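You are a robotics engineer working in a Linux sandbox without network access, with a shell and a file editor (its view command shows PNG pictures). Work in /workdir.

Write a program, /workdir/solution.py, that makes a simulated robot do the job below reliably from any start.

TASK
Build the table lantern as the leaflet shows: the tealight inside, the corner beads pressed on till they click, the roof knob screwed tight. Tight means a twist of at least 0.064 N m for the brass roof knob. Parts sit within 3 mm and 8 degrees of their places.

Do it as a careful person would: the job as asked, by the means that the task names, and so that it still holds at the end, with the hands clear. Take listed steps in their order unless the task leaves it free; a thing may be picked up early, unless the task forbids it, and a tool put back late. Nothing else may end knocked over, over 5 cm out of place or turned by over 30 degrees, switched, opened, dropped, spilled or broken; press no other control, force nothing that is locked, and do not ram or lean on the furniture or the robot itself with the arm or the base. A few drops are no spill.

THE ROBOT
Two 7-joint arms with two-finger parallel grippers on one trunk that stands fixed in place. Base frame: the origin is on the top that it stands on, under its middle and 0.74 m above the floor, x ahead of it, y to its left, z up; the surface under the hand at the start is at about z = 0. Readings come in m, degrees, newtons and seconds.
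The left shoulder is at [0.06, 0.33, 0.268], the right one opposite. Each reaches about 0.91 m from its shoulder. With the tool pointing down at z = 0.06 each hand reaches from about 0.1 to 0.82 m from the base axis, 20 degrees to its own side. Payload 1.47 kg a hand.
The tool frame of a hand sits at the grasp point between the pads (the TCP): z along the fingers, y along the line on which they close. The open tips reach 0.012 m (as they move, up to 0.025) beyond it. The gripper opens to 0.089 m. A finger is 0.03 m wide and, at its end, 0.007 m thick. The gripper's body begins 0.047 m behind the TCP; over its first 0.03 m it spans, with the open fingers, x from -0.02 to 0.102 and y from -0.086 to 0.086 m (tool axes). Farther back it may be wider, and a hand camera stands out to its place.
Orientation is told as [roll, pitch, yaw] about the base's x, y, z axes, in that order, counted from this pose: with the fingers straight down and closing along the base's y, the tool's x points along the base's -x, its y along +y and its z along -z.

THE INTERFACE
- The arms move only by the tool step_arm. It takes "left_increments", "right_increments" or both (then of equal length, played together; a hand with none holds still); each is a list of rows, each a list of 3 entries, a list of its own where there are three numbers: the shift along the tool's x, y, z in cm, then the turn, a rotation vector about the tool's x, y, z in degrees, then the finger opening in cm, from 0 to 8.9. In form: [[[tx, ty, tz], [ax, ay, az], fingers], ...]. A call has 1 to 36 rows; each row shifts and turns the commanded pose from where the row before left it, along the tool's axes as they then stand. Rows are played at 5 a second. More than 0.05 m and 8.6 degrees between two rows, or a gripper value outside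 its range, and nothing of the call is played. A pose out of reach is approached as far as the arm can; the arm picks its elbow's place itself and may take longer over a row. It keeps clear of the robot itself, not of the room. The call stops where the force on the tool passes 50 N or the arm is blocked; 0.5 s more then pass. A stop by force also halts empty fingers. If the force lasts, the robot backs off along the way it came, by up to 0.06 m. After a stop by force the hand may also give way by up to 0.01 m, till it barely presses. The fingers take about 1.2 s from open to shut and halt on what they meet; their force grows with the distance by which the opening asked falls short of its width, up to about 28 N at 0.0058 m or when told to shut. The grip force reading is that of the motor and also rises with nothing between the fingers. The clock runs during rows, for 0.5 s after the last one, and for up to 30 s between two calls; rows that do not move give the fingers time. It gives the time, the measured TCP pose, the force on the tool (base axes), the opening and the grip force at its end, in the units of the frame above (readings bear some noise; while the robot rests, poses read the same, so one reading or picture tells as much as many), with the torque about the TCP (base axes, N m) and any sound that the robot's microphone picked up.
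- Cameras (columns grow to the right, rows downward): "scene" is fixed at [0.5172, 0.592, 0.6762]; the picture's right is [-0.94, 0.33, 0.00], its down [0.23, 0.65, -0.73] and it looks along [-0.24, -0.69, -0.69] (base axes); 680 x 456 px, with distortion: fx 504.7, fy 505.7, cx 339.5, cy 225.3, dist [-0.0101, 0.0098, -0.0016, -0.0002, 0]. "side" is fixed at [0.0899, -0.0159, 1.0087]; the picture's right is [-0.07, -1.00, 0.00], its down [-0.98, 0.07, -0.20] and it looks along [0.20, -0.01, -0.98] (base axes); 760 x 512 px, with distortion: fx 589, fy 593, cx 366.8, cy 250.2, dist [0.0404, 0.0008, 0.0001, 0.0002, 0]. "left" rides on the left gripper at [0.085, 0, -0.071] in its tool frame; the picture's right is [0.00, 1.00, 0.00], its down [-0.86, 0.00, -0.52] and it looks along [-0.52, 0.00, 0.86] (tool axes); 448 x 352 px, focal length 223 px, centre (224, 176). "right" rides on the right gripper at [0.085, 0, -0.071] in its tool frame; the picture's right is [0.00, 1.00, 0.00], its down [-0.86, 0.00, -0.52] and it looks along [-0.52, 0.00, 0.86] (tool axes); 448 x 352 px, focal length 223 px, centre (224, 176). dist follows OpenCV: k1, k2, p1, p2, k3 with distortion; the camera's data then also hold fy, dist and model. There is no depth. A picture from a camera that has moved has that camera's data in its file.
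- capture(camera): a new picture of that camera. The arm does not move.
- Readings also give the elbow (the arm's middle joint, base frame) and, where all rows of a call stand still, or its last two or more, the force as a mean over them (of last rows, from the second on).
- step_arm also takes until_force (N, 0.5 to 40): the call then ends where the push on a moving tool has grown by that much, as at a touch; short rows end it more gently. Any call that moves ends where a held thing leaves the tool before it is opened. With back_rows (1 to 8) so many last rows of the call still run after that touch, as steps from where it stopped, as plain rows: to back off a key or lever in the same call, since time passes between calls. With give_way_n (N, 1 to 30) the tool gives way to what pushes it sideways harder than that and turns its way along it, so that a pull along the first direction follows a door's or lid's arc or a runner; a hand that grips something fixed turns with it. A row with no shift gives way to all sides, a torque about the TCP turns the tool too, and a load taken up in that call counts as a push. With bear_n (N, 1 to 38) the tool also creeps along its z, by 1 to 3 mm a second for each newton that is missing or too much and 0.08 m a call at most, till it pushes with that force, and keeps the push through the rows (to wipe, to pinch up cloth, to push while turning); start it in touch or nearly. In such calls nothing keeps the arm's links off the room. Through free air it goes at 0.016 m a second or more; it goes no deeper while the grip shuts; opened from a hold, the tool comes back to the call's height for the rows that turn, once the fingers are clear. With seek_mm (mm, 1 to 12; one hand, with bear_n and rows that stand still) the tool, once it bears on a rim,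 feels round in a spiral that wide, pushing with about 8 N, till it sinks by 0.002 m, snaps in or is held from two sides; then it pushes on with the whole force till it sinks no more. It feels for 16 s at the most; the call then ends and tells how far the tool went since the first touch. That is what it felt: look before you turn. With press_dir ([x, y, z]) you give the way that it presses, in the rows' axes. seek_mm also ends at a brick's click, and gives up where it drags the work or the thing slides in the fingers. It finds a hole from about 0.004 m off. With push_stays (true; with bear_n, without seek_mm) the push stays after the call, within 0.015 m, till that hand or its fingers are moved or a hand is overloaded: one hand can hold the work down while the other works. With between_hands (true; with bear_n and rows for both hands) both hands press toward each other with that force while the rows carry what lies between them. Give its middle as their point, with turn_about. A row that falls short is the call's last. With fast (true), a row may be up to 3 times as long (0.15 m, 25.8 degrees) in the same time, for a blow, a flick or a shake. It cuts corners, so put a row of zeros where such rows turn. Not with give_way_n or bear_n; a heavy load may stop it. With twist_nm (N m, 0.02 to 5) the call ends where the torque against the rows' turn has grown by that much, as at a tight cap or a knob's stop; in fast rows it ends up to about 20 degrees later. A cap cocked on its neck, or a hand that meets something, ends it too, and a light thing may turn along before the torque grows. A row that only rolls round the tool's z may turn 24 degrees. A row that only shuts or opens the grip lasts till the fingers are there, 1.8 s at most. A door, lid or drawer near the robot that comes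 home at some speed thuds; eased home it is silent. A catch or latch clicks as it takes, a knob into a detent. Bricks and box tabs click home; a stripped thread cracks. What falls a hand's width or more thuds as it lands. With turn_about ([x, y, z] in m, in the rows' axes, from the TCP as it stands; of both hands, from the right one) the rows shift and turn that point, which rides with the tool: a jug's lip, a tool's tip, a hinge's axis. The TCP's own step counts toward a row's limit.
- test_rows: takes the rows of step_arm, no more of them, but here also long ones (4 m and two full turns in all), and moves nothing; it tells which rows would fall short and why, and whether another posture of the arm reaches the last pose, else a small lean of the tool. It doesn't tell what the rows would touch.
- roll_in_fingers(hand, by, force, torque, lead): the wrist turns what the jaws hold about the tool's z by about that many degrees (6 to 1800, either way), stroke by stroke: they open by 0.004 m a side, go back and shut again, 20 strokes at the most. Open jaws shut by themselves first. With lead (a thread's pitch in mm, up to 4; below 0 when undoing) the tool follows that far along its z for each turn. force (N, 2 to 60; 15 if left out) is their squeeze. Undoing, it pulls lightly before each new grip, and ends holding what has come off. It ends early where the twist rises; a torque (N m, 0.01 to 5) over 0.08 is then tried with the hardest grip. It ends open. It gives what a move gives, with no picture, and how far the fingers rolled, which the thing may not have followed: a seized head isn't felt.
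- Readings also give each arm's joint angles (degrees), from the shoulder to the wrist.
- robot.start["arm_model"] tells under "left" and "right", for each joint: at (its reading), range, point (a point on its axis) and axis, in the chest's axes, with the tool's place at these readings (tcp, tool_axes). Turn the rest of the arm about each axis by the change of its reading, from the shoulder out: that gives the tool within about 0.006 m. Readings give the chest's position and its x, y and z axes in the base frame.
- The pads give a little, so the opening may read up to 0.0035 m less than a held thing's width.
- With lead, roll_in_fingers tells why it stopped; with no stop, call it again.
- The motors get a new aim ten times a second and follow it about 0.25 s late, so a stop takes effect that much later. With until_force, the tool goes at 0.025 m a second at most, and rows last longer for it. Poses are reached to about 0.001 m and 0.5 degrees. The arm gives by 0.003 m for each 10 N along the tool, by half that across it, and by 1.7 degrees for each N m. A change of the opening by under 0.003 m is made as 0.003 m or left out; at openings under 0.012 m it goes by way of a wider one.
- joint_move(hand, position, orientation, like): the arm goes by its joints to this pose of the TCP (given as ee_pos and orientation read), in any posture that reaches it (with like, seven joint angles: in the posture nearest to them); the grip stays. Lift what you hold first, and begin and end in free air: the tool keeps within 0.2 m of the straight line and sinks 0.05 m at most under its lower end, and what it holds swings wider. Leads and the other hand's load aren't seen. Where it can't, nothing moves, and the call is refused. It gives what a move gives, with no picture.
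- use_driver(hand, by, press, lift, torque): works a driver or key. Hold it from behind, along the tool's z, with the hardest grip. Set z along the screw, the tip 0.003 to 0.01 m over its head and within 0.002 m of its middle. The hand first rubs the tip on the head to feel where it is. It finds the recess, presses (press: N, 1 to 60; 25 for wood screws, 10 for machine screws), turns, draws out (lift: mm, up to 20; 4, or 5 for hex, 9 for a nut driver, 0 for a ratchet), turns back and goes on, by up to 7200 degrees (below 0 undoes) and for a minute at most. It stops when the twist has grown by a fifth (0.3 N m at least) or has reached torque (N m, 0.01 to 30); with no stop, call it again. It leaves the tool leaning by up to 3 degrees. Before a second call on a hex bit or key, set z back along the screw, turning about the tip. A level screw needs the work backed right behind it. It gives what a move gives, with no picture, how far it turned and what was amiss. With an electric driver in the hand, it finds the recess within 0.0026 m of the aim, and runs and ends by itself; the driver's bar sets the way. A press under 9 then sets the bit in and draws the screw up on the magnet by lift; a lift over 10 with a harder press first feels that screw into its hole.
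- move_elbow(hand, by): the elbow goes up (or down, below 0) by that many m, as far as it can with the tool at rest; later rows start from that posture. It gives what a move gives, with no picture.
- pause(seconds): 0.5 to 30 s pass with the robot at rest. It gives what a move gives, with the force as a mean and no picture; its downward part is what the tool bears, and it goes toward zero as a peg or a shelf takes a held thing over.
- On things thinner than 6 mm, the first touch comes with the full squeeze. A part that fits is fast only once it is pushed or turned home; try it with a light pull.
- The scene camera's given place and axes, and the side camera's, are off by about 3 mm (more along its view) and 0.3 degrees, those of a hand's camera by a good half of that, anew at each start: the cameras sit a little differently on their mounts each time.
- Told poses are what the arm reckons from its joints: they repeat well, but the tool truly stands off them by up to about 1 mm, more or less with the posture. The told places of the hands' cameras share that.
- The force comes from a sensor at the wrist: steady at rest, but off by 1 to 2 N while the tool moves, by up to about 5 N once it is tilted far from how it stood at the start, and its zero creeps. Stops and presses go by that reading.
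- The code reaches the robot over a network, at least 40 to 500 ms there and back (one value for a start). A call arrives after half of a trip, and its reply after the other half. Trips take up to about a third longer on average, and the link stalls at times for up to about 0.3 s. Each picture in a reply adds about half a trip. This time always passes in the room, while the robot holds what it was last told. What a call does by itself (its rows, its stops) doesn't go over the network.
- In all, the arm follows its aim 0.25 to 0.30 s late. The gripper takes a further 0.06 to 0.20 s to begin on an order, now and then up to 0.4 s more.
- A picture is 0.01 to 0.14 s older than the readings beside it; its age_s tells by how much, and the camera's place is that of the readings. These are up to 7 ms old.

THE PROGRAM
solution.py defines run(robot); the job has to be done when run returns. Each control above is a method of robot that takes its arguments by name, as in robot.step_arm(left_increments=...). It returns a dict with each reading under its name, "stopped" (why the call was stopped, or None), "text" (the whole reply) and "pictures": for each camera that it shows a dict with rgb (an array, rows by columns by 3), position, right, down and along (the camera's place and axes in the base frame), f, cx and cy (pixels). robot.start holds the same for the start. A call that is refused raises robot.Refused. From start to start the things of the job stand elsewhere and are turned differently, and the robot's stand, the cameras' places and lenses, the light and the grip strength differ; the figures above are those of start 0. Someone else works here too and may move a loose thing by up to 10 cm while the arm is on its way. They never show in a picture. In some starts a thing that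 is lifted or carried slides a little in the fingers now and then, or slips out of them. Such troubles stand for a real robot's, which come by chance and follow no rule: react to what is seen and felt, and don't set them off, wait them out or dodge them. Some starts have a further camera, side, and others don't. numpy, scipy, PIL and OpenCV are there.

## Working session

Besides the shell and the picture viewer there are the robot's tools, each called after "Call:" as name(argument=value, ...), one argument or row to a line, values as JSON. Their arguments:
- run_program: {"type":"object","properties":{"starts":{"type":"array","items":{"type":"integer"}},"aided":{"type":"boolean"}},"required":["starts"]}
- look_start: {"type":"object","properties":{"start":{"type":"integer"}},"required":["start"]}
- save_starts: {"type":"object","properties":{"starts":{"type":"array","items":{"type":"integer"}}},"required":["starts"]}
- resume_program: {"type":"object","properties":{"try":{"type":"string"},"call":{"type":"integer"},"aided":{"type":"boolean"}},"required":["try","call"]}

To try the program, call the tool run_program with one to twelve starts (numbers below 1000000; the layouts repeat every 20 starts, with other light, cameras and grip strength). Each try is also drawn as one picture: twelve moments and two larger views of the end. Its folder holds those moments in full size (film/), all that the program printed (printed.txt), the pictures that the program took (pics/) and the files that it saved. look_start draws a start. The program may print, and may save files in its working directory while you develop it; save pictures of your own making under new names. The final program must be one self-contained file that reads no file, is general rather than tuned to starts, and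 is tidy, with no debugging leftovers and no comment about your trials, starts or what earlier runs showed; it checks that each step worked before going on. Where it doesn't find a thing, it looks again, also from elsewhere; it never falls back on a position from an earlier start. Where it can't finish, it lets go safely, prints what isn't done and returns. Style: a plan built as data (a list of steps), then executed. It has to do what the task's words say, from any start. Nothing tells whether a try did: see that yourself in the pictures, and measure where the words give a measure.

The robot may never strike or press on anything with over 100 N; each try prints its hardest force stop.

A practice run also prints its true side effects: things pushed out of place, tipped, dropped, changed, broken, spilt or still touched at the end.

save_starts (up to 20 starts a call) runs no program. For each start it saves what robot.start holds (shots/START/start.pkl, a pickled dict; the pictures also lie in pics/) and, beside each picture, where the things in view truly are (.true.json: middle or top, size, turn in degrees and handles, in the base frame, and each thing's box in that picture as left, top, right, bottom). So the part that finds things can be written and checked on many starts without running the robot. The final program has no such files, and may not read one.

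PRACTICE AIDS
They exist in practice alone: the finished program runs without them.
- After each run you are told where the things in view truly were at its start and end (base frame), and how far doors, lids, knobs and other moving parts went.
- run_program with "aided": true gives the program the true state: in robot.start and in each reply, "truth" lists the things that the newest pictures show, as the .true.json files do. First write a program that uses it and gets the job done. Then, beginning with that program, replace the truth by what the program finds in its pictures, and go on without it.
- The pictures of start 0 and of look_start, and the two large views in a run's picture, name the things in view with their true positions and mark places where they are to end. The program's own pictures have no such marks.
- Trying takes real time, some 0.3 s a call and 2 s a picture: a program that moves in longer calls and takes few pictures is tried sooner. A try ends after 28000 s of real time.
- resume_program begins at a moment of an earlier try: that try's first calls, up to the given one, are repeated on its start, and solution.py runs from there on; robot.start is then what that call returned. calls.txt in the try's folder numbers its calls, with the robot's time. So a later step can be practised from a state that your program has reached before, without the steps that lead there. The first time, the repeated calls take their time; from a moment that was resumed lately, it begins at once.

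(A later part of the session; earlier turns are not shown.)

```bash
cd /workdir && cat src/f_bench.py
```

```text
# ---------------------------------------------------------------- what is where

TRAVEL, LOOKOUT = 260.0, 380.0
ARM_FOOT = np.concatenate([column(64, (0, 12)), column(56, (0, 330)), box((-135, 0), (-30, 30), (0, 45))])
WALL = box((730, 760), (-900, 900), (0, 900))
FIXTURES = np.concatenate([box((-300, 900), (-900, 900), (-20, 0)), WALL, column(50, (0, 70)),
                           box((-110, 60), (-28, 28), (70, 105)), box((-120, 25), (-22, 22), (105, 500)),
                           placed(ARM_FOOT, upright(60, 330)), placed(ARM_FOOT, upright(60, -330))])
SHOULDERS = np.concatenate([placed(column(100, (0, 400)), upright(60, y)) for y in (330, -330)])


def standing(kind, pose):
    return upright(*pose.p[:2], kind.rest, pose.yaw if kind.symmetry else 0)


class Bench:
    """The parts on the table, and the lantern with what is built into it, in its own frame."""

    def __init__(self):
        self.views, self.loose, self.homes, self.lantern = [], [], {}, None
        self.built = [Part(BASE, Pose())]

    def solid(self, without=None):
        lantern = [placed(solid_of(self.built), self.lantern)] if self.lantern else []
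        return np.concatenate([FIXTURES, solid_of([part for part in self.loose if part is not without])] + lantern)

    def lantern_edges(self, eye):
        edges = edges_of([part for part in self.built if part.kind in (BASE, POST, FRAME)], self.built)(eye)
        return edges[~hidden(edges[:, 0], eye, grown(solid_of(self.built), -.6))]

    def find(self, kind, views, count=1, enough=.3):
        """The likeliest parts of a kind in the pictures, apart from the things that are known."""
        known, found = grown(self.solid()[1:], 3), []
        for pose, likeness in candidates(kind, views, count + 10):
            if not inside(pose.at([(0, 0, 5)]), known).any() and len(found) < count + 3:
                pose, share = max((fit(kind.edges_in_rack, pose.nudged((0, 0, 0, *turn)), [view],
                                       (4, 4, 0, kind.lean, 0, 5)) for view in views for turn in kind.stances),
                                  key=lambda result: result[1])
                found.append((likeness * share, Part(kind, standing(kind, pose))))
        found.sort(key=lambda result: -result[0])
        return [part for score, part in found[:count] if score > enough]

    def implied(self):
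        """What comes with the things that are known: the posts on their rack, the boards under panels and frame."""
        panels = np.array([part.pose.p for part in self.loose if part.kind.motif])
        if len(panels) == 4:
            middle = panels.mean(0)
            yield Part(SLOTS, upright(*middle[:2], 0, heading(np.linalg.svd(panels - middle)[2][0])))
        for part in self.loose:
            if part.kind is RACK:
                yield from (Part(POST, part.pose @ Pose(peg)) for peg in PEGS)
            elif part.kind is FRAME:
                yield Part(STAND, part.pose.at_height(0) @ upright(0, 0, 0, rail_turn(self.views, part.pose)))

    def bears(self, part):
        """Whether a part could rest where it is: on the table or on things of this job, and not sunk into any."""
        things = self.solid()[len(FIXTURES):]
        height = heights(part.solid)[0].min()
        borne = height < 5 + np.ptp(part.kind.body) / 12 or gap(part.solid, things) < 15
        return borne and inside(part.pose.at(part.kind.body), grown(self.solid(), -2)).mean() < .1

    def locate(self, kind, views, enough, seats, *guesses):
        """The likeliest part of a kind that may lie anywhere and any way round, or in one of the seats; or None."""
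        known, best, seats = self.solid()[1:], None, [self.lantern @ seat for seat in seats]
        guesses = [*seats, *guesses, *(part.pose for part in self.find(kind, views, enough=.2))]
        plain = [(guess.nudged((0, 0, 0, *turn)), (4, 4, 1, kind.lean, .3, 5), .15)
                 for guess in guesses if guess.lean < 8 for turn in kind.stances]
        tumbled = [(kind.turned(kind.turned(guess, turn), (180 * (guess.lean > 90), 0, 0)), (4, 4, 4, 5, 5, 5), 0)
                   for guess in (*guesses, *tumbles(kind, views, grown(known, 2), 5)) for turn in kind.alike]
        for guess, spread, bonus in plain + tumbled:
            seeing = [view for view in views if view.sees(guess.at(kind.filling), grown(known, -2)).mean() > .4]
            if len(seeing) > len(views) // 4:
                spread = vec(*spread) * np.repeat((1, kind.symmetry > 0), 3)
                pose, share = fit(kind.edges_at(guess), guess, seeing, spread, (6, 4, 3, 2, 1.5), grown(known, -.6))
                merit = share * (1 + bonus) * min(1, .3 + colouring(kind, pose, seeing, grown(known, -2)))
                seated = any(norm(pose.p - seat.p) < 4 for seat in seats)
                if merit > enough and (seated or self.bears(Part(kind, pose))):
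                    best, enough = as_it_lies(kind, pose, seeing), merit
        return best

    def cluttered(self, points):
        """Which points no survey picture shows against bare felt."""
        return ~np.any([view.shows(points, "felt")[0] for view in self.views], 0)

    def clutter(self, tool, opening, below):
        """How many corners of the gripper, of those below a height, are not over bare felt; the lowest count most."""
        points = tool.at(hull(opening))
        points = points[points[:, 2] < below]
        return self.cluttered(points) @ np.where(points[:, 2] < 15, 12, 1)

    def free_spots(self):
        """Places on the bare felt, the roomiest first."""
        spots = lattice(np.arange(200, 480, 20), np.arange(-520, 280, 20), 0)
        known, room = self.solid()[1:], np.zeros(len(spots))
        for radius in range(10, 100, 10):
            points = (spots[:, None] + on_ring(radius, 3)).reshape(-1, 3)
            free = ~(self.cluttered(points) | inside(points, grown(known, 5))).reshape(len(spots), -1).any(1)
            room[free & (room == radius - 10)] = radius
        return [(spots[k], room[k]) for k in np.argsort(-room, kind="stable")]


# ---------------------------------------------------------------- choosing grips

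RAILS = 1.3    # the gap between finger tips that roll a ball, in its radii
MEETING_HEIGHT = 230.0
MEETING_PLACES = lattice((280, 400), (-130, 0, 130), MEETING_HEIGHT)


def twins(kind, pose):
    """The poses in which a part looks the same as in this one."""
    return [pose @ upright(0, 0, 0, turn) for turn in range(0, 360, kind.symmetry or 30)]


def holds(part, grip):
    """The poses of the tool, in a part's frame, in which it can hold the part without touching what that lies on."""
    lies = part.pose.p[2] < MEETING_HEIGHT - 40
    down = -np.sign(part.pose.R[2]) * (np.arange(3) == np.argmax(abs(part.pose.R[2]))) * lies
    ends = np.concatenate([corners(block) for block in fingers(grip.width)])
    for tilt, twin, turn in itertools.product(grip.tilts, twins(part.kind, Pose()), grip.turns):
        aside = 8 + .75 * grip.inset
        rise = (16 - aside) * np.sin(np.radians(abs(tilt))) + grip.inset * np.cos(np.radians(tilt))
        lean = Pose(R=rot((0, tilt, 0))) @ Pose((aside * np.sign(tilt), 0, grip.inset - tip_reach(grip.width)))
        hold = twin @ tool_down(*grip.tips, turn).shifted(rise * UP) @ lean
        yield hold.shifted(down * min(0, 1 + max(part.kind.body @ down) - max(hold.at(ends) @ down)))
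        if grip.under and part.pose.p[2] > grip.under + 4:
            yield hold.shifted(-grip.under * UP)


def nearest_hold(part, grip, tool):
    seen = part.pose.inverse() @ tool
    return max(holds(part, grip), key=lambda hold: np.sum(seen.R * hold.R) - norm(seen.p - hold.p) / 1000)


def way_out(tool):
    """The steepest way along the pads, in which the fingers go to a part and draw it out."""
    way = UP - tool.R[2, 1] * tool.R[:, 1]
    return way / norm(way)


def room_for(tool, solid, obstacles):
    """The gap between a solid that rides on the tool and the obstacles that rise beside it."""
    solid = placed(solid, tool)
    near = np.linalg.norm((obstacles[:, 0] - tool.p)[:, :2], axis=1) < 230 + np.linalg.norm(obstacles[:, 4], axis=1)
    return gap(solid, obstacles[near & (heights(obstacles)[1] > heights(solid)[0].min() + 3)])


def effort(hand, tool, opening, obstacles):
    """How awkward it is to come down from the height of travel to a pose; infinite if it can't be done."""
    margin = min(hand.margin(tool), hand.margin(tool.at_height(TRAVEL)))
    wrist = hand.wrist(tool)
    if margin < 0 or abs(wrist) > 152 or tilt_of(tool) > 63 or any(tool.near(pose, 25, 8) for pose in hand.barred):
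        return np.inf
    room = room_for(tool, gripper(opening), np.concatenate([obstacles, SHOULDERS]))
    if room < 2.5 or heights(placed(gripper(opening)[len(fingers(opening)):], tool))[0].min() < 14:
        return np.inf
    from_other_arm = norm((tool.p - hand.shoulder * (1, -1, 1))[:2])
    return (.015 * max(0, 50 - margin) ** 2 + .4 * max(0, 14 - room) ** 2 + max(0, 250 - from_other_arm)
            + .2 * max(0, abs(wrist) - 120) + .02 * abs(wrist - hand.joints[6]))


def best_seating(hand, kind, hold, seat, obstacles):
    """The least effort with which a hand can bring a part to its seat, and the tool's pose there."""
    return least((effort(hand, twin @ hold, kind.grip.opening, obstacles), twin @ hold) for twin in twins(kind, seat))


def best_meeting(bench, giver, taker, load, seat):
    """The effort, and the poses of both tools, with which a part best changes hands so that it can be fitted."""
    kind, obstacles, options = load.kind, bench.solid(), [(np.inf, None, None)]
    given, body = load.pose.inverse(), gripper(load.grip.opening)
    for hold in holds(Part(kind, Pose()), replace(kind.grip, tilts=(0,))):
        if gap(placed(gripper(kind.grip.opening), hold), placed(body, given)) > 4:
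            onward = min(best_seating(taker, kind, hold, seat, obstacles)[0], np.inf if kind.motif else 300)
            apart = np.cross(UP, given.R[:, 2]) / norm(given.R[:2, 2]) * tilt_of(given)
            for place, yaw, share in itertools.product(MEETING_PLACES, range(0, 360, 20), (.35, .5)):
                pose = Pose(place, rz(yaw) @ rot(share * apart))
                give, take = pose @ given, pose @ hold
                if giver.sign * (take.R - give.R)[1, 2] > .8 * norm((take.R - give.R)[:, 2]):
                    cost = (effort(giver, give, load.grip.opening, obstacles)
                            + effort(taker, take, kind.grip.opening, obstacles)
                            + onward + max(0, 130 - norm((place - bench.lantern.p)[:2])) / 4)
                    options.append((cost, give, take))
    return least(options)


def pick_options(bench, hands, part, grips):
    """Effort, hand, grip and hold for each way to pick a part up, the easiest first."""
    obstacles, options = bench.solid(without=part), []
    for grip, (rank, hand) in itertools.product(grips, enumerate(hands)):
        for hold in holds(part, grip):
            tool = part.pose @ hold
            cost = effort(hand, tool, grip.opening, obstacles)
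            if cost < np.inf:
                blind = hidden(tool.at([(0, 0, PAD)]), tool.at(CAMERA), obstacles[1:])[0]
                cost += (.5 * bench.clutter(tool, grip.opening, 200) + 1.5 * tilt_of(tool) + 12 * rank
                         + 1.5 * grip.under * hold.p[2] + 60 * blind)
                options.append((cost, hand, grip, hold))
    return sorted(options, key=lambda option: option[0])


def best_carry(bench, hands, part, seat):
    """Effort, hand, grip and hold with which a part best goes straight to its seat."""
    obstacles, best = bench.solid(without=part), (np.inf,)
    for cost, hand, grip, hold in pick_options(bench, hands, part, [part.kind.grip] * (part.hole is None))[:40]:
        if cost < best[0]:
            best = least([best, (cost + best_seating(hand, part.kind, hold, seat, obstacles)[0], hand, grip, hold)])
    return best


def best_relay(bench, hands, part, seat=None):
    """Effort, hand, grip and hold with which a part is best picked up, to be put down or handed over."""
    kind, best = part.kind, (np.inf,)
    snug = replace(kind.grip, opening=kind.grip.width + 9, turns=(0, 6, 12, 18, 24), tilts=(0, 10, -10))
    grips = [replace(kind.grip, tilts=TILTS), *kind.spares] + [snug] * (kind.radius > 0)
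    options = pick_options(bench, hands, part, grips)
    if not options and not kind.symmetry:
        options = pick_options(bench, hands, part, [replace(snug, tilts=(-35, -25, 25, 35))])
    for cost, hand, grip, hold in options[:12]:
        if seat and grip in kind.spares and cost < best[0]:
            taker = next(other for other in hands if other is not hand)
            cost += min(best_meeting(bench, hand, taker, Load(kind, hold.inverse(), grip=grip), seat)[0], 500)
        best = least([best, (cost, hand, grip, hold)])
    return best


def handier_end(bench, hands, post):
    """Either end of a lying post can count as its top; gives the pose in which it is easier to pick up."""
    others = copy.copy(bench)
    others.loose = [part for part in bench.loose if part is not post]
    return min(post.pose, POST.turned(post.pose, (180, 0, 0)),
               key=lambda pose: best_relay(others, hands, Part(POST, pose))[0])


def seat_effort(bench, hands, kind, seat, without):
    """The least effort with which any hand in any hold can bring a part to a seat in the lantern."""
    part, obstacles = Part(kind, bench.lantern @ seat), bench.solid(without)
    return min(effort(hand, part.pose @ hold, kind.grip.opening, obstacles)
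               for hold in holds(part, kind.grip) for hand in hands)


def best_stroke(bench, hand, part):
    """Where the finger tips start and end that roll a ball till its hole is underneath; None if there is no room."""
    radius, obstacles, strokes = part.kind.radius, bench.solid(without=part), []
    above_middle = radius * np.sqrt(1 - RAILS ** 2 / 4)
    over = part.pose.p + (radius + above_middle + tip_reach(RAILS * radius)) * UP
    for bearing in range(0, 360, 15):
        ahead, across = rz(bearing).T[:2]
        angle = np.arctan2(part.hole @ ahead, -part.hole[2]) % (2 * np.pi)
        track = part.pose.p + np.linspace(radius + 6, (angle + 2) * radius, 6)[:, None] * ahead + 3 * UP
        if angle < 3.4 and abs(part.hole @ across) < .16 and not inside(track, grown(obstacles[1:], radius)).any():
            start = over - angle * above_middle / 2 * ahead
            end = start + angle * (radius + above_middle) * ahead
            for yaw in (bearing, bearing + 180):
                tools = [tool_down(*place, yaw) for place in (start, end)]
                cost = sum(effort(hand, tool, RAILS * radius, obstacles) for tool in tools)
                strokes.append((cost + 150 * abs(part.hole @ across) + 4 * bench.cluttered(track).sum(), tools))
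    _, tools = least([(np.inf, None)] + strokes)
    return tools if part.pose.p[2] < 5 else None


def clearing_shift(bench, hands, parts, seat):
    """The shift of the lantern over bare felt after which one of the parts best gets to a seat, or None."""
    trial, options = copy.copy(bench), [(np.inf, None)]
    others, known = np.concatenate([FIXTURES[1:], solid_of(bench.loose)]), grown(bench.solid()[1:], 25)
    rim = placed(square(69, 3, ANY, 0, 4), bench.lantern)
    for distance, bearing in itertools.product((20, 40, 65, 100), range(0, 360, 15)):
        way = rz(bearing + bench.lantern.yaw)[:, 0]
        front = rim[np.cross(rim[:, 1], UP) @ way > .1, 0]
        swept = np.vstack([front + stretch * way for stretch in range(4, distance + 8, 4)])
        if not inside(swept, grown(others, 4)).any() and bench.cluttered(swept[~inside(swept, known)]).sum() < 6:
            trial.lantern = bench.lantern.shifted(distance * way)
            cramped = (sum(max(0, 270 - norm((trial.lantern.p - hand.shoulder)[:2])) for hand in hands)
                       + sum(3 * max(0, 30 - gap(part.solid, placed(BASE.solid, trial.lantern)))
                             for part in bench.loose if part.kind.radius))
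            cost = cramped + .4 * distance + seat_effort(trial, hands, parts[0].kind, seat, parts[0])
            if cost < least(options)[0]:
                options.append((cost + min(best_relay(trial, hands, part)[0] for part in parts), distance * way))
    return least(options)[1]
```

```bash
cd /workdir && sed -n 1,345p src/g_job.py
```

```text
# ---------------------------------------------------------------- the work

HOVER, GENTLY, GUARD, MOUNT_SPREAD = 100.0, 4.0, 6.0, 1.7
SURVEY = {"left": (130, -100), "right": (-20, -250, -480)}
NUDGES = ((0, 0), (0, 0), (.9, 0), (-.9, 0), (0, .9), (0, -.9), (0, 0))
TIGHT = .064


class Job:
    """The robot at the bench. One hand works while the other waits at its side."""

    def __init__(self, robot):
        self.hands = [Hand(robot, side) for side in ("right", "left")]
        self.bench = Bench()

    @property
    def hand(self):
        return self.hands[0]

    @property
    def held(self):
        return self.hand.held

    # ------------------------------------------------ moving

    def go(self, *way, **options):
        """Moves all the way; the last stretch gets a second try, as the arm drifts and feels touches that are none."""
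        hand = self.hand
        stopped = hand.move(*way, **options)
        if way and (stopped and "until_force" in options or not stopped and not hand.pose.near(way[-1], 3, 1.5)):
            self.check_grip()
            stopped = hand.move(way[-1], **options)
        self.check_grip()
        if stopped or (way and not hand.pose.near(way[-1], 4, 2)):
            raise Trouble(stopped or "the arm fell short")

    def check_grip(self):
        if self.held and self.hand.width < self.held.grip.width - 2:
            raise Trouble(f"the {self.held.kind.name} has left the fingers")

    def aloft(self, pose):
        """A pose raised to the height of travel; a load goes no higher than it needs to clear the lantern."""
        height = TRAVEL
        if self.held:
            hanging = pose.p[2] - heights(placed(self.held.solid, pose))[0].min()
            height = heights(solid_of(self.bench.built))[1].max() + 22 + max(hanging, tip_reach(0))
        return pose.at_height(max(pose.p[2], height))

    def route(self, goal):
        """The way up, across and round the shoulder to a pose over the goal; a slim load goes round the lantern."""
        hand, obstacles, lantern = self.hand, self.bench.solid(), self.bench.lantern
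        load = np.concatenate([gripper(hand.grip), solid_of([self.held] if self.held else [])])
        start, end = self.aloft(hand.aim), self.aloft(goal)
        a, b = (hand.polar(pose, hand.wrist(pose)) for pose in (start, end))
        bearing, height = np.clip((a[1] + b[1]) / 2, -50, 50), max(a[2], b[2])
        middle = [hand.from_polar(min((a[0] + b[0]) / 2, 380), bearing, height, c[3] + bearing - c[1], *c[4:])
                  for c in (a, (a + b) / 2, b)]
        ways = [[start, end]] if abs(a[1] - b[1]) < 40 else []
        ways += [[start, middle[1], end], [start, middle[0], middle[2], end]]
        slim = self.held and self.held.grip.width <= POST.grip.width
        if slim:
            sides = [hand.from_polar(norm(out[:2]), heading(out), height, b[3] + heading(out) - b[1], *b[4:])
                     for out in lantern.at(on_ring(140, 0, 8)) - hand.shoulder]
            sides = [side for side in sides if effort(hand, side, hand.grip, obstacles) < 15]
            ways += [[*way[:-1], side, end] for way in ways[:2] for side in sides]

        def merit(way):
            poses = [pose for pose in hand.path(way, 24) if pose.p[2] >= min(start.p[2], end.p[2]) - 1]
            over = sum(max(0, 110 - norm((pose.p - lantern.p)[:2])) for pose in poses) if slim else 0
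            return min([20] + [room_for(pose, load, obstacles) for pose in poses]) - over / 40 - len(poses) / 20

        return max(ways, key=merit)

    def reaches(self, goal):
        """Asks the robot whether the hand can get to a pose; if not, it is left out of all plans."""
        if not self.hand.reaches(self.route(goal) + [goal]):
            self.hand.barred.append(goal)
        return goal not in self.hand.barred

    def travel(self, goal, grip=None):
        """Goes to a pose, and down to it with care."""
        hand, grip = self.hand, None if self.held else grip
        if not hand.aim.at_height(0).near(goal.at_height(0), 15, 10):
            start, *way = self.route(goal)
            self.go(start)
            self.go(*way, grip=grip)
            if hand.elbow[2] < 400 and hand.margin(way[-1]) > 60:
                hand.do("move_elbow", by=.3)
                self.go(way[-1])
        self.go(goal, grip=grip, **({"until_force": GUARD} if goal.p[2] < hand.aim.p[2] - 1 else {}))

    def rise(self):
        """Goes up to the height of travel, by a step aside where the other arm is in the way."""
        hand = self.hand
        top, aside = hand.aim.at_height(max(hand.aim.p[2], TRAVEL)), vec(25, 25 * hand.sign, 0)
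        hand.move(top, until_force=25)
        if hand.pose.p[2] < top.p[2] - 10:
            hand.move(hand.aim.shifted(aside), top.shifted(aside), until_force=GUARD)

    def park(self):
        self.travel(tool_down(140, 640 * self.hand.sign, LOOKOUT, 160 * self.hand.sign))

    def use(self, hand):
        if hand is not self.hand:
            self.park()
            self.hands.reverse()

    # ------------------------------------------------ looking

    def look_from(self, pose):
        """A picture from a pose, or from as near to it as the hand gets."""
        with contextlib.suppress(Trouble):
            self.travel(pose, OPEN)
        return self.hand.look()

    def survey(self, variant=0):
        """Pictures of the whole table; each variant is taken from other places."""
        x, turn = ((320, 0), (230, 30), (400, -30))[variant]
        views = []
        for hand in list(self.hands):
            self.use(hand)
            views += [self.look_from(tool_down(x, y, LOOKOUT, (90 + turn) * hand.sign)) for y in SURVEY[hand.side]]
        self.bench.views = views
        return views

    def look_over(self, place):
        """Pictures of a place from high above, from two sides."""
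        for wrist in (-60, 60):
            yield self.look_from(self.hand.over(place, 308, wrist))

    def outlooks(self, last_seen=None):
        """Sets of pictures: round where a thing was last seen, then of the whole table from ever other places."""
        if last_seen is not None:
            yield list(self.look_over(last_seen))
        for variant in (1, 2, 0):
            yield self.survey(variant)

    def look_round(self, part):
        """Close pictures of a part from all sides, by the hand that has most of them in reach."""
        bench, middle = self.bench, part.pose.at(part.kind.middle)
        obstacles, top = np.concatenate([bench.solid(), part.solid]), heights(part.solid)[1].max()
        offsets = ((60, 75), (60, 120), (0, 120), (-60, 120), (0, 200))[not part.kind.radius:]

        def places(hand):
            for wrist in (-130, -45, 45, 130):
                over = hand.over(middle, top, wrist, radii=(0, np.inf))
                poses = [over.nudged((back, 0, -height, 0, 0, 0)) for back, height in offsets]
                yield [pose for pose in poses
                       if effort(hand, pose, OPEN, obstacles) < 60 and not bench.clutter(pose, OPEN, 115)]

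        self.use(max(self.hands, key=lambda hand: sum(min(len(poses), 2) for poses in places(hand))))
        for poses in places(self.hand):
            if pose := next(filter(self.reaches, poses), None):
                yield self.look_from(pose)

    def search_stock(self, kind):
        """Looks from other places for a thing that the first survey has missed."""
        for views in self.outlooks():
            for part in self.bench.find(kind, views):
                return part
        raise GiveUp(f"the {kind.name} is nowhere to be seen")

    def search(self, kind, last_seen, seats=()):
        """Finds a part wherever it has got to, and makes sure of it from close by."""
        bench = self.bench
        for views in self.outlooks(last_seen):
            if part := bench.locate(kind, views, .35, seats):
                close = list(self.look_round(part))
                if part := bench.locate(kind, close if len(close) > 1 else views, .5, seats, part.pose):
                    return part
        raise GiveUp(f"the {kind.name} is nowhere to be seen")

    def search_lantern(self):
        """Finds the lantern anew, by its base or by its frame, not far from where it was."""
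        before = self.bench.lantern
        for views in self.outlooks(before.p):
            guesses = [upright(*pose.p[:2], 0, before.yaw + wrap(pose.yaw - before.yaw, 90))
                       for kind in (BASE, replace(FRAME, rest=POST_TOP)) for pose, _ in candidates(kind, views, 6)
                       if norm((pose.p - before.p)[:2]) < 220]
            with contextlib.suppress(Missing):
                return self.measure_lantern(views, guesses, 0 if self.hand.mount.any() else MOUNT_SPREAD)
        raise GiveUp("the lantern is nowhere to be seen")

    def measure(self, part, view, doubt):
        """Puts a loose part's pose right from a close picture. With no doubt, a faint trace of it is enough."""
        kind, askew, blinds = part.kind, part.pose.lean > 0, grown(self.bench.solid(without=part)[1:], -.6)
        edges = kind.edges_at(part.pose)
        shifts, turns = ((0,), kind.stances[:1]) if askew else (range(-doubt, doubt + 1, 4), kind.stances)
        spread = (1, 1, 1, .5, .5, .5) if askew else (3, 3, .2, kind.lean, .3, 4)
        pose, share = max((fit(edges, part.pose.nudged((x, y, 0, *turn)), [view], spread, (5, 3, 2, 1.5), blinds)
                           for x in shifts for y in shifts for turn in turns), key=lambda result: result[1])
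        if share < .4:
            if (share > .2 and not doubt) or hidden(part.pose.at(kind.body), view.camera.p, blinds).mean() > .6:
                return
            raise Missing(part)
        if kind is POST and pose.inverse().at(view.camera.p)[2] > 150:
            pose = pose @ upright(0, 0, 0, groove_turn(view, pose, trust=0 if doubt else .15))
        part.pose = kind.levelled(pose) if askew else standing(kind, pose).at_height(part.pose.p[2])

    def measure_lantern(self, views, guesses=(), mount_spread=0):
        bench = self.bench
        held = [Part(self.held.kind, self.hand.pose @ self.held.pose)] if self.held else []
        blinds = np.concatenate([FIXTURES[1:], solid_of(bench.loose), grown(solid_of(held), 1)])
        spread = (3, 3, .6, .15, .15, 2)
        pose, share = max((fit(bench.lantern_edges, guess, views, spread, reaches, blinds, mount_spread)
                           for guess in (standing(BASE, bench.lantern), *guesses)
                           for reaches in ((4, 3, 2, 1.5), (12, 8, 5, 3, 2, 1.5))), key=lambda result: result[1])
        if share < .5:
            raise Missing(bench.built[0])
        bench.lantern = pose

    def measure_held(self, view):
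        """Finds how the part lies between the pads, where it may have slid down or swung since it was taken."""
        kind, pads = self.held.kind, upright(*view.tool.at((0, 0, PAD)), view.tool.yaw)
        part = pads.inverse() @ view.tool @ self.held.taken

        def edges(eye):
            return placed(kind.edges_anywhere(part.inverse().at(eye)), part)

        spread = vec(.6, .4, 2, .2 * kind.swing, kind.swing, .25 * kind.swing)
        pads = fit(edges, pads, [view], spread * (0, 1, 0, 1, 0, 1), (2.5, 1.5))[0]
        samples = edges(pads.inverse().at(view.camera.p))
        slips = [vec(0, 0, -slide, 0, swing, 0) for slide in range(-3, int(self.held.grip.play) + 1)
                 for swing in np.unique(np.linspace(-3.5, 3.5, 15) * kind.swing)]
        slip = max(slips, key=lambda slip: view.agreement(placed(samples, pads.nudged(slip)))
                   - .003 * abs(slip).sum() - .02 * np.count_nonzero(slip))
        pose, share = fit(edges, pads.nudged(slip), [view], spread, (2.5, 2, 1.5))
        if share > .4:
            self.held.pose = view.tool.inverse() @ pose @ part

    def check_seat(self):
        """Looks whether the part that was built in last is in its place, if need be from high above as well."""
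        bench, kind = self.bench, self.bench.built[-1].kind
        seat = bench.lantern @ bench.built[-1].pose
        blinds = grown(placed(solid_of(bench.built[:-1]), bench.lantern), -.6)
        for view in itertools.chain([self.hand.look()], self.look_over(seat.p)):
            if fit(kind.edges_anywhere, seat, [view], (1, 1, .5, .3, .3, 1.5), blinds=blinds)[1] > .5:
                return
        bench.built.pop()
        raise Missing(Part(kind, seat))

    # ------------------------------------------------ handling

    def choose(self, step, parts):
        """Picks the hand that best fetches one of the parts, a fallen one first; gives part, grip and hold."""
        bench, hands, seat = self.bench, self.hands, self.bench.lantern @ step.seat
        for _ in range(40):
            options = []
            for part in parts:
                if part.kind is POST and part.pose.lean > 60:
                    part.pose = handier_end(bench, hands, part)
                cost, *way = best_carry(bench, hands, part, seat)
                relay = cost == np.inf or part.pose.lean > 60
                if relay and seat_effort(bench, hands, part.kind, step.seat, part) < np.inf:
                    cost, *way = best_relay(bench, hands, part, seat)
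                options += [((part.pose.lean == 0, relay, cost), part, *way)] if cost < np.inf else []
            if not options:
                break
            (_, relay, _), part, hand, grip, hold = least(options)
            self.use(hand)
            goal = best_seating(hand, part.kind, hold, seat, bench.solid(without=part))[1]
            if self.reaches(part.pose @ hold) and (relay or self.reaches(goal)):
                return part, grip, hold
        raise Crowded(parts)

    def make_room(self, step, parts):
        """Slides the lantern aside, by a rod or a part of it, till a part and its seat are within reach."""
        bench, options = self.bench, []
        self.survey()
        shift = clearing_shift(bench, self.hands, parts, step.seat)
        others = np.concatenate([FIXTURES, solid_of(bench.loose)])
        for handle in [part for part in bench.built if part.kind.symmetry and shift is not None]:
            for hand, hold in itertools.product(self.hands, holds(handle, replace(handle.kind.grip, tilts=(0,)))):
                tool, opening = bench.lantern @ handle.pose @ hold, handle.kind.grip.opening
                cost = (effort(hand, tool, opening, bench.solid()) + effort(hand, tool.shifted(shift), opening, others)
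                        + 20 * abs(tool.R[:, 0] @ shift) / norm(shift))
                options += [(cost, hand, opening, handle.pose @ hold)] if cost < np.inf else []
        if not options:
            raise GiveUp("moving the lantern does not bring it within reach")
        _, hand, opening, hold = least(options)
        self.use(hand)
        self.travel((bench.lantern @ hold).shifted(70 * UP), opening)
        self.measure_lantern([hand.look()])
        self.go(bench.lantern @ hold, until_force=GENTLY)
        self.go(grip=0)
        start = hand.pose
        hand.move(hand.aim.shifted(shift), until_force=15)
        bench.lantern = bench.lantern.shifted((hand.pose.p - start.p) * (1, 1, 0))
        self.go(grip=opening)
        self.go(hand.aim.shifted(70 * UP), until_force=GUARD)
        self.measure_lantern([hand.look()])

    def retrieve(self, kind, last_seen=None, seats=()):
        """Finds a part anew. A ball whose hole shows is rolled under the finger tips, as between two rails."""
        part = self.search(kind, last_seen, seats)
        for _ in range(5):
            if part.hole is None or not (stroke := best_stroke(self.bench, self.hand, part)):
                break
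            hand, (start, end) = self.hand, stroke
            self.travel(start.shifted(15 * UP), RAILS * kind.radius)
            hand.move(start.shifted(-4 * UP), until_force=GENTLY, shift=4.5)
            start = hand.pose.shifted(-1.3 * UP)
            hand.move(start, end.at_height(start.p[2]), until_force=15, shift=4)
            self.go(hand.aim.shifted(30 * UP))
            part = self.search(kind, (start.p + end.p) / 2)
        self.bench.loose.append(part)

    def take(self, step):
        """Picks up a part for the step; tells whether it did, as a ball that sits on its pin is only gripped."""
        bench, kind = self.bench, step.kind
        if not any(part.kind is kind for part in bench.loose):
            self.retrieve(kind)
        parts = [part for part in bench.loose if part.kind is kind]
        for _ in range(4):
            part, grip, hold = self.choose(step, parts)
            parts, tool = [part], part.pose @ hold
            self.hover(part, grip, tool)
            if tool.near(part.pose @ hold, 12, 8):
                break
        self.grasp(part, grip, tool)
        bench.loose.remove(part)
        bench.homes.setdefault(kind, standing(kind, part.pose))
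        if kind.radius and self.held.ready and norm(part.pose.p - bench.lantern.at(step.seat.p)) < 6:
            return False
        self.go(self.hand.aim.shifted(25 * way_out(tool)), until_force=20)
        self.go(self.aloft(self.hand.aim))
        return True

    @contextlib.contextmanager
    def heading_for(self, tool):
        """If the hand meets something on its way to a pose, that pose is left out of all plans."""
        self.hand.barred.append(tool)
        yield
        self.hand.barred.remove(tool)

    def hover(self, part, grip, tool):
        with self.heading_for(tool):
            self.travel(tool.shifted(HOVER * way_out(tool)), grip.opening)
        self.measure(part, self.hand.look(), doubt=8)

    def grasp(self, part, grip, tool):
        """Goes down to a part, takes a last look and shuts the fingers on it."""
        hand, out, by_edges = self.hand, way_out(tool), grip.opening == OPEN
```

```bash
cd /workdir && sed -n 346,700p src/g_job.py; cat dev.py
```

```text
        tool = part.pose @ nearest_hold(part, grip, tool)
        with self.heading_for(tool):
            self.travel(tool.shifted(HOVER * out))
            self.go(tool.shifted(8 * by_edges * out), until_force=GENTLY)
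        self.measure(part, hand.look(), doubt=0)
        hold = nearest_hold(part, grip, tool)
        tool = part.pose @ hold
        if by_edges:
            hand.move(tool.shifted(6 * out), tool.shifted(-3 * out), until_force=2.5, shift=2)
        elif not hand.pose.near(tool, 1.3, .8):
            self.go(tool, until_force=GENTLY)
        hand.move(grip=(grip.width - 6) * by_edges)
        if abs(hand.width - grip.width) > 2:
            raise Missing(part)
        miss = hand.pose.inverse() @ tool
        taken = Pose(miss.p * (1, 0, 1), rot(turn_of(miss.R) * (0, 1, 0))) @ hold.inverse()
        hand.heard = self.hands[1].heard = ""
        hand.held = Load(part.kind, taken, None, grip, taken, grip == part.kind.grip and part.hole is None)

    def let_go(self, back=45 * UP):
        self.hand.held = None
        self.go(grip=self.hand.width + 17)
        self.go(self.hand.aim.shifted(back), until_force=GUARD)

    def hand_over(self, step):
        """Has the other hand take the held part in the grip in which it is fitted; tells whether that can be done."""
        (giver, taker), load = self.hands, self.held
        while True:
            cost, give, take = best_meeting(self.bench, giver, taker, load, self.bench.lantern @ step.seat)
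            if cost == np.inf:
                return False
            if not taker.reaches([take]):
                taker.barred.append(take)
            elif self.reaches(give):
                break
        self.travel(give)
        part = Part(load.kind, giver.pose @ load.pose)
        self.hands.reverse()
        try:
            self.hover(part, load.kind.grip, take)
            self.grasp(part, load.kind.grip, take)
            self.hands.reverse()
        finally:
            self.let_go(-90 * self.hand.aim.R[:, 2])
            self.use(self.hands[1])
        return True

    def lower(self, goal, force=GENTLY):
        """Lowers the held part till it touches, a ball so slowly that it stays put between the pads.

        Gives how far the part then is above where the goal puts it.
        """
        self.hand.move(goal.shifted(-12 * UP), until_force=force, shift=.9 if self.held.kind.radius else 4.5)
        self.check_grip()
        return self.hand.pose.p[2] - goal.p[2]

    def seating(self, step):
        """The tool's pose that brings the held part to its seat, or None."""
        bench, held = self.bench, self.held
        cost, goal = best_seating(self.hand, held.kind, held.pose.inverse(), bench.lantern @ step.seat, bench.solid())
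        return goal if cost < np.inf and held.ready else None

    def set_down(self, spot):
        """Puts the held part down at a pose."""
        self.travel((spot @ self.held.pose.inverse()).shifted(30 * UP))
        self.measure_held(self.hand.look())
        goal = spot @ self.held.pose.inverse()
        self.travel(goal.shifted(15 * UP))
        self.lower(goal)
        self.bench.loose.append(Part(self.held.kind, spot))
        self.let_go()

    def put_aside(self, step):
        """Puts the held part where it can be taken up again for its step; a panel goes back into its slot."""
        bench, held, stance, options = self.bench, self.held, Pose(), []
        lying = held.grip in held.kind.spares
        if held.kind.motif and not lying:
            cost, tool = best_seating(self.hand, held.kind, held.pose.inverse(), bench.homes[held.kind], bench.solid())
            if cost < np.inf:
                return self.set_down(tool @ held.pose)
        if lying:
            stance = min((held.kind.turned(Pose(-held.kind.middle), turn) for turn in on_ring(90, 0, 4)),
                         key=lambda pose: tilt_of(pose @ held.pose.inverse()))
        body = stance.at(held.kind.body)
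        stance, radius = stance.shifted((1.5 - body[:, 2].min()) * UP), np.linalg.norm(body[:, :2], axis=1).max()
        hold = (stance @ held.pose.inverse()).shifted(held.grip.under * UP)
        onward = best_relay if lying else best_carry
        for spot, room in bench.free_spots()[:150:3]:
            if room <= min(radius + 12, 55) or len(options) == 5:
                break
            cost, there = least((effort(self.hand, there @ hold, held.grip.opening, bench.solid()), there @ stance)
                                for there in twins(BEAD, Pose(spot)))
            if cost < 30 and self.reaches(there @ held.pose.inverse()):
                way = onward(bench, self.hands, Part(held.kind, there), bench.lantern @ step.seat)
                options.append((cost + min(way[0], 600), there))
        if not options:
            raise GiveUp(f"there is no room to put the {held.kind.name} down")
        self.set_down(least(options)[1])

    def bring(self, step):
        """Gets the step's part into its seat, by way of the other hand or the table if need be."""
        for _ in range(5):
            if not (self.held or self.take(step)):
                return
            while goal := self.seating(step):
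                if self.reaches(goal):
                    return self.insert(step, goal)
            held = self.held
            if not (held.grip in held.kind.spares and self.hand_over(step)):
                self.put_aside(step)
                if not held.ready:
                    self.retrieve(step.kind, self.bench.loose.pop().pose.p)
        raise Trouble(f"found no grip on the {step.kind.name} that gets it to its place")

    def line_up(self, step, goal):
        """Hovers over the seat and measures it and the held part; gives the tool's pose that seats the part."""
        bench, above = self.bench, (step.entry - step.seat.p[2] + 22) * UP
        hosts = [part for part in bench.built if part.kind is step.host and norm((part.pose.p - step.seat.p)[:2]) < 60]
        for _ in range(3):
            self.travel(goal.shifted(above))
            view, planned = self.hand.look(), goal @ self.held.pose
            self.measure_held(view)
            self.measure_lantern([view])
            where = bench.lantern
            if hosts:
                blinds = np.concatenate([grown(bench.solid()[1:], -.6), grown(placed(self.held.solid, view.tool), 1)])
                edges = edges_of(hosts, bench.built)
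                pose, share = fit(edges, where, [view], (.6, .6, .1, 0, 0, .5), (3, 2, 1.5), blinds)
                where = pose if share > .5 else where
            seat = where @ step.seat
            turn = wrap(seat.yaw - planned.yaw, step.kind.symmetry) if step.kind.symmetry else 0
            goal, before = upright(*seat.p, planned.yaw + turn) @ self.held.pose.inverse(), goal
            if effort(self.hand, goal, self.held.grip.opening, bench.solid()) == np.inf:
                raise Trouble(f"the {step.kind.name} has to be turned or taken anew")
            if goal.near(before, 4, 2):
                break
        return goal

    def insert(self, step, goal):
        """Lowers the held part into its seat; where it lands on a rim, lifts it and tries again."""
        depth = step.entry - step.seat.p[2]
        for nudge in NUDGES:
            goal = self.line_up(step, goal).shifted(rz(self.hand.pose.yaw) @ (*nudge, 0))
            self.go(goal.shifted((depth + 5) * UP), until_force=GUARD)
            left = self.lower(goal)
            if 2 < left < depth - 3 and not step.kind.radius:
                left = self.lower(goal, 2 * GENTLY)
            if left <= step.slack:
                return
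            self.go(goal.shifted((depth + 22) * UP), until_force=20)
        self.held.ready = False
        raise Trouble(f"the {step.kind.name} does not go in")

    def press(self, part):
        """Presses a bead with the shut fingers until it clicks, with a fresh start where it jams."""
        hand = self.hand
        for nudge in NUDGES[1:5]:
            top = self.bench.lantern.at(part.pose.p + BEAD_HEIGHT * UP)
            goal = tool_down(*(top + (*nudge, tip_reach(0))), hand.aim.yaw)
            self.travel(goal.shifted(25 * UP), grip=0)
            hand.move(goal.shifted(-3 * UP), until_force=GENTLY, shift=4.5)
            if hand.pose.p[2] < goal.p[2] - 2:
                self.bench.built.remove(part)
                raise Missing(Part(BEAD, self.bench.lantern @ part.pose))
            for force in (12, 20, 29, 38):
                hand.move(rest=8, bear_n=force, give_way_n=2)
                if "snap" in hand.heard or (force > 12 and hand.pose.p[2] > goal.p[2] + 3):
                    break
            hand.move(rest=3, bear_n=1, give_way_n=2)
            hand.move(hand.aim.shifted(30 * UP))
            if "snap" in hand.heard:
                return
            self.measure_lantern([hand.look()])
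        raise Trouble("the bead did not click")

    def tighten(self):
        """Turns the knob on in small steps while bearing on it; gives the most twist that it has held."""
        hand = self.hand
        hand.move(grip=KNOB.grip.opening, rest=4)
        idle, most = hand.twist, 0
        hand.move(grip=0)
        if abs(hand.width - KNOB.grip.width) > 2:
            raise Missing(Part(KNOB, hand.pose))
        for _ in range(10):
            hand.move(hand.aim.nudged((0, 0, 0, 0, 0, 2.5)), rest=4, bear_n=GENTLY)
            most = max(most, hand.twist - idle)
            if most > 1.45 * TIGHT:
                break
        hand.move(grip=KNOB.grip.opening)
        return most

    # ------------------------------------------------ the steps

    def take_stock(self, step):
        """Finds the base and the laid-out parts."""
        bench = self.bench
        for hand in self.hands:
            hand.move(hand.aim.at_height(LOOKOUT))
        self.use(self.hands[1])
        views = self.survey()
        bench.lantern = (bench.find(BASE, views) or [self.search_stock(BASE)])[0].pose
        bench.lantern = upright(*bench.lantern.p, wrap(bench.lantern.yaw, 90))
        for kind, count in STOCK:
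            bench.loose += bench.find(kind, views, count)
        if not any(part.kind is RACK for part in bench.loose):
            bench.loose.append(self.search_stock(RACK))
        bench.loose += list(bench.implied())

    def calibrate(self, step):
        """Learns how each hand's camera is mounted by looking at the base from all round."""
        for hand in list(self.hands):
            self.use(hand)
            views = [self.look_from(hand.over(self.bench.lantern.p, height, wrist))
                     for height, wrist in ((TRAVEL, -135), (ROD_TOP + 45, -45), (TRAVEL, 45), (ROD_TOP + 45, 135))]
            self.measure_lantern(views, mount_spread=MOUNT_SPREAD)

    def seated(self, step):
        return next((part for part in self.bench.built if part.pose is step.seat), None)

    def fit_part(self, step):
        if not self.seated(step):
            self.bring(step)
            self.bench.built.append(Part(step.kind, step.seat))
            self.let_go()
            if not step.kind.radius:
                self.check_seat()

    def press_on(self, step):
        self.fit_part(step)
        if "snap" not in self.hand.heard:
            self.measure_lantern([self.hand.look()])
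            self.press(self.seated(step))

    def screw_on(self, step):
        """Sets the knob on its stud and turns it until it is tight."""
        self.bring(step)
        hand, self.hand.held = self.hand, None
        for _ in range(6):
            if hand.do("roll_in_fingers", by=720, force=20, torque=.08, lead=.7) and self.tighten() > 1.3 * TIGHT:
                self.bench.built.append(Part(KNOB, step.seat))
                hand.move(hand.aim.shifted(45 * UP))
                return
        raise Trouble("the knob does not get tight")

    def stand_back(self, step):
        self.park()

    # ------------------------------------------------ when a step goes wrong

    def recover(self, step, trouble):
        """Gets the hand clear and finds what has been dropped or moved."""
        hand, bench = self.hand, self.bench
        lost = trouble.part if isinstance(trouble, Missing) else None
        if self.held and hand.width < self.held.grip.width - 2:
            lost, hand.held = Part(self.held.kind, hand.pose @ self.held.pose), None
        if not self.held:
            hand.move(grip=min(hand.width + 14, OPEN))
        self.rise()
        if lost and lost.kind is BASE:
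            self.search_lantern()
        elif lost and not self.held:
            over_seat = lost not in bench.loose and norm((lost.pose.p - bench.lantern.at(step.seat.p))[:2]) < 30
            bench.loose = [part for part in bench.loose if part is not lost]
            self.retrieve(step.kind, lost.pose.p, [step.seat] * over_seat)
        elif isinstance(trouble, Crowded):
            self.make_room(step, trouble.parts)

    def leave_off(self, step):
        """Puts back what the hand holds and draws the hand away."""
        if self.held and self.hand.width > self.held.grip.width - 2:
            self.put_aside(step)
        self.hand.held = None
        self.hand.move(grip=min(self.hand.width + 14, OPEN))
        self.rise()
        self.park()


# ---------------------------------------------------------------- the plan

@dataclass
class Step:
    """The seat is in the lantern's frame. At entry the part's underside passes the first rim that it can land on,
    and within slack of its seat it is home. The host is the sort of part that it goes into."""
    name: str
    action: Callable
    kind: Kind = None
    seat: Pose = None
    entry: float = 0
    slack: float = 2
    host: Kind = None


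STOCK = ((LEAFLET, 1), (RACK, 1), (FRAME, 1), (ROOF, 1), (RED, 1), (GREEN, 1), (BLUE, 1), (YELLOW, 1),
         (DISH, 1), (TEALIGHT, 1), (KNOB, 1), (BEAD, 4))
SIDES = ((BLUE, 0), (GREEN, 270), (YELLOW, 180), (RED, 90))

PLAN = [
    Step("find the parts", Job.take_stock),
    Step("calibrate the hands' cameras", Job.calibrate),
    Step("dish into the base", Job.fit_part, DISH, upright(0, 0, 14), entry=BASE_TOP),
    Step("tealight into the dish", Job.fit_part, TEALIGHT, upright(0, 0, 16), entry=28, slack=4, host=DISH),
    *[Step(f"post {k + 1} onto its rod", Job.fit_part, POST, upright(*corner, 14, 90 * k), entry=ROD_TOP, slack=8)
      for k, corner in enumerate(CORNERS)],
    *[Step(f"{kind.name} between its posts", Job.fit_part, kind, upright(0, 0, 0, turn) @ upright(0, ROD, BASE_TOP),
           entry=POST_TOP, slack=8, host=POST) for kind, turn in SIDES],
    Step("frame onto the rods", Job.fit_part, FRAME, upright(0, 0, POST_TOP), entry=ROD_TOP),
    *[Step(f"bead {k + 1} pressed on till it clicks", Job.press_on, BEAD, upright(*corner, 123), entry=ROD_TOP, slack=4)
      for k, corner in enumerate(CORNERS)],
    Step("roof onto the frame", Job.fit_part, ROOF, upright(0, 0, 116), entry=123, slack=2.5, host=FRAME),
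    Step("knob screwed tight", Job.screw_on, KNOB, upright(0, 0, 170.3), entry=174, slack=2.8, host=ROOF),
    Step("hands clear", Job.stand_back),
]
TRIES = 10


def attempt(job, step, failures):
    """Does a step, and again after each trouble; tells whether it is done."""
    trouble = None
    for _ in range(TRIES):
        try:
            if trouble:
                job.recover(step, trouble)
            step.action(job, step)
            return True
        except failures as error:
            print(f"{step.name}: {error}")
            trouble = error
            if isinstance(error, GiveUp):
                break
    return False


def run(robot):
    job, failures = Job(robot), (Trouble, robot.Refused)
    for number, step in enumerate(PLAN):
        if not attempt(job, step, failures):
            print("Not done: " + "; ".join(step.name for step in PLAN[number:]))
            attempt(job, replace(step, name="let go", action=Job.leave_off), failures)
            return
    print("The lantern is built.")


# ======== development logging (not part of the final program)
import pickle,time as _time
np.set_printoptions(precision=2,suppress=True,linewidth=200)
_log=open('log.txt','w');_st={'t':0,'n':0,'job':None,'step':''};_print=print
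def L(*a): _print('%5.0f'%_st['t'],*a,file=_log,flush=True)
def print(*a): L('!!',*a);_print('t%.0f'%_st['t'],str(a[0])[:75]) if str(a[0])[:3] in('Not','The') else 0
def six(p): return np.r_[p.p,turn_of(rz(-p.yaw)@p.R)[:2],wrap(p.yaw)]
def sixt(p): return np.r_[p.p,turn_of(p.R)]
_read=Hand.read
def read(self,r):
    _read(self,r);_st['t']=r.get('t',0)
    x=[l for l in r['text'].split('\n') if not l.startswith(('left','right','chest','t:','stops so far')) and l.strip()]
    x=' | '.join(x).replace("the force on the tool changed by as much as was asked; the commanded pose now lies on the row's line, as far along as the tool got",'TOUCH')
    if x and 'TOUCH' not in x[-8:]: L('   text',x[:330])
    if self.elbow[2]<330: L('   LOW ELBOW',self.side,self.elbow)
Hand.read=read
def look(self):
    r=self.robot.capture(camera=self.side);pic=r['pictures'][self.side];job=_st['job']
    rec=dict(pic,side=self.side,tool=(self.pose.p,self.pose.R),width=self.width,mount=self.mount,tag=_st['step'][:14],truth=r.get('truth'),t=_st['t'],
      held=job.held and (job.held.kind.name,job.held.pose.p,job.held.pose.R),lantern=job.bench.lantern and (job.bench.lantern.p,job.bench.lantern.R),
      built=[(p.kind.name,p.pose.p,p.pose.R) for p in job.bench.built],loose=[(p.kind.name,p.pose.p,p.pose.R) for p in job.bench.loose])
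    with open('views%02d.pkl'%(_st['n']//60),'ab') as f: pickle.dump(rec,f)
    L('  look',_st['n'],self.side[0],self.pose.p.round(),'yaw %.0f tilt %.0f'%(wrap(self.pose.yaw),tilt_of(self.pose)),'q7 %.0f/%.0f'%(self.joints[6],self.wrist(self.pose)),'elb %.0f'%self.elbow[2],'w %.1f'%self.width);_st['n']+=1
    return View(self,pic)
Hand.look=look
_fit=fit;_shares=[]
def fit(*a,**k):
    r=_fit(*a,**k);_shares.append(r[1]);return r
def _wrap(cls,name,after):
    f=getattr(cls,name)
    def g(self,*a,**k):
        _shares.clear();before=after(self,None,None,*a,**k);r='FAIL'
        try: r=f(self,*a,**k);return r
        finally: after(self,before if before is not None else 0,r,*a,**k)
    setattr(cls,name,g)
def sh(): return 'share %.2f (first %.2f)'%(max(_shares),_shares[0]) if _shares else ''
def a_measure(s,b,r,part,view,**k):
    if b is None: return part.pose
    L('    part',part.kind.name,six(b.inverse()@part.pose)[[0,1,5]],sh(),r or '')
def a_lantern(s,b,r,*a,**k):
    if b is None: return s.bench.lantern
    L('    lantern',six(s.bench.lantern),sh(),s.hand.mount if k else '',r or '')
def a_held(s,b,r,*a,**k):
    if b is None: return s.held.pose
    P=Pose((0,0,18));L('    held',sixt(P.inverse()@s.held.pose@b.inverse()@P),sh(),r or '')
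def a_lower(s,b,r,goal,*a,**k):
    if b is None: return 1
    L('    lower',r if r=='FAIL' else round(r,1),'off',(s.hand.pose.p-goal.p)[:2],'F',s.hand.reply[s.hand.side+'_force'],a,'stop' if s.hand.reply['stopped'] else 'free')
def a_find(s,b,r,kind,*a,**k):
    if b is None: return 1
    L('    find',kind.name,r if r=='FAIL' else [six(p.pose)[[0,1,5]].round().tolist() for p in r])
def a_line(s,b,r,step,goal):
    if b is None: return 1
    if r!='FAIL': L('    host shift',(s.bench.lantern@step.seat).inverse().at((r@s.held.pose).p),sh() and _shares[-1])
_wrap(Job,'measure',a_measure);_wrap(Job,'measure_lantern',a_lantern);_wrap(Job,'measure_held',a_held);_wrap(Job,'lower',a_lower);_wrap(Bench,'find',a_find);_wrap(Job,'line_up',a_line)
for _s in PLAN:
    def _a(job,step,f=_s.action):
        _st['job'],_st['step']=job,step.name;L('==',step.name);return f(job,step)
    _s.action=_a
_reaches=Hand.reaches
def reaches(self,way):
    r=_reaches(self,way)
    if not r: L('    barred',self.side,way[-1].p.round(),'yaw %.0f tilt %.0f'%(wrap(way[-1].yaw),tilt_of(way[-1])))
    return r
Hand.reaches=reaches
def lie(p): return p if p is None or isinstance(p,str) else '%s c%s lean %.0f z%s y%s %s'%(p.kind.name,p.pose.at(p.kind.middle).round(1),p.pose.lean,p.pose.R[:,2],p.pose.R[:,1],'' if p.hole is None else 'hole tilt %.0f az %.0f'%(np.degrees(np.arccos(-p.hole[2])),heading(p.hole)))
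def a_locate(s,b,r,kind,views,*a,**k):
    if b is None: return _time.process_time()
    L('    locate',len(views),lie(r),sh(),'cpu %.1f'%(_time.process_time()-b))
def a_choose(s,b,r,step,parts):
    if b is None: return _time.process_time()
    L('    choose',r if r=='FAIL' else (s.hand.side[0],lie(r[0]),'tilt %.0f/%.0f w%.0f'%(tilt_of(r[0].pose@r[2]),tilt_of(r[2]),r[1].width)),'cpu %.1f'%(_time.process_time()-b))
def a_down(s,b,r,spot):
    if b is None: return 1
    L('    set_down',six(spot),r or '')
_wrap(Bench,'locate',a_locate);_wrap(Job,'choose',a_choose);_wrap(Job,'set_down',a_down)
def a_seat(s,b,r):
    if b is None: return 1
    L('    seat',np.array(_shares),r or '')
def a_room(s,b,r,step,parts):
    if b is None: return s.bench.lantern
    L('    room',six(b),'->',six(s.bench.lantern),r or '')
_wrap(Job,'check_seat',a_seat);_wrap(Job,'make_room',a_room)
_do=Hand.do
def do(self,c,**k):
    r=_do(self,c,**k);L('    do',c,self.pose.p,'w %.1f'%self.width);return r
Hand.do=do
_move=Hand.move
def move(self,*a,**k):
    a0=self.aim;w0=self.width
    r=_move(self,*a,**k)
    with open('moves.pkl','ab') as f: pickle.dump(dict(t=_st['t'],side=self.side,a0=(a0.p,a0.R),goal=a and (a[-1].p,a[-1].R),pose=(self.pose.p,self.pose.R),stopped=r,k=k,F=self.reply[self.side+'_force'],T=self.reply[self.side+'_ft_torque'],w=self.width,G=self.reply[self.side+'_grip_force'],q=self.joints,elb=self.elbow,held=_st['job'].held and _st['job'].held.kind.name),f)
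    if k.get('shift')==4: L('    stroke',a0.p[2].round(1),self.pose.p,'STOP' if r else '',self.reply[self.side+'_force'])
    if 'bear_n' in k: L('    bear',k['bear_n'],self.pose.p,'yaw %.1f'%self.pose.yaw,'twist',self.twist,self.reply[self.side+'_force'])
    return r
Hand.move=move
_route=Job.route
def route(self,goal):
    t=_time.process_time();r=_route(self,goal);_st['route']=_st.get('route',0)+_time.process_time()-t;return r
Job.route=route
_run=run
def run(robot):
    t0=_time.time()
    try: _run(robot)
    except Exception as e:
        import traceback;L(traceback.format_exc());_print('CRASH',repr(e)[:200],traceback.extract_tb(e.__traceback__)[-1][1:3]);raise SystemExit(1)
    finally: L('real %.0f s cpu %.0f route %.0f'%(_time.time()-t0,_time.process_time(),_st.get('route',0)))
```

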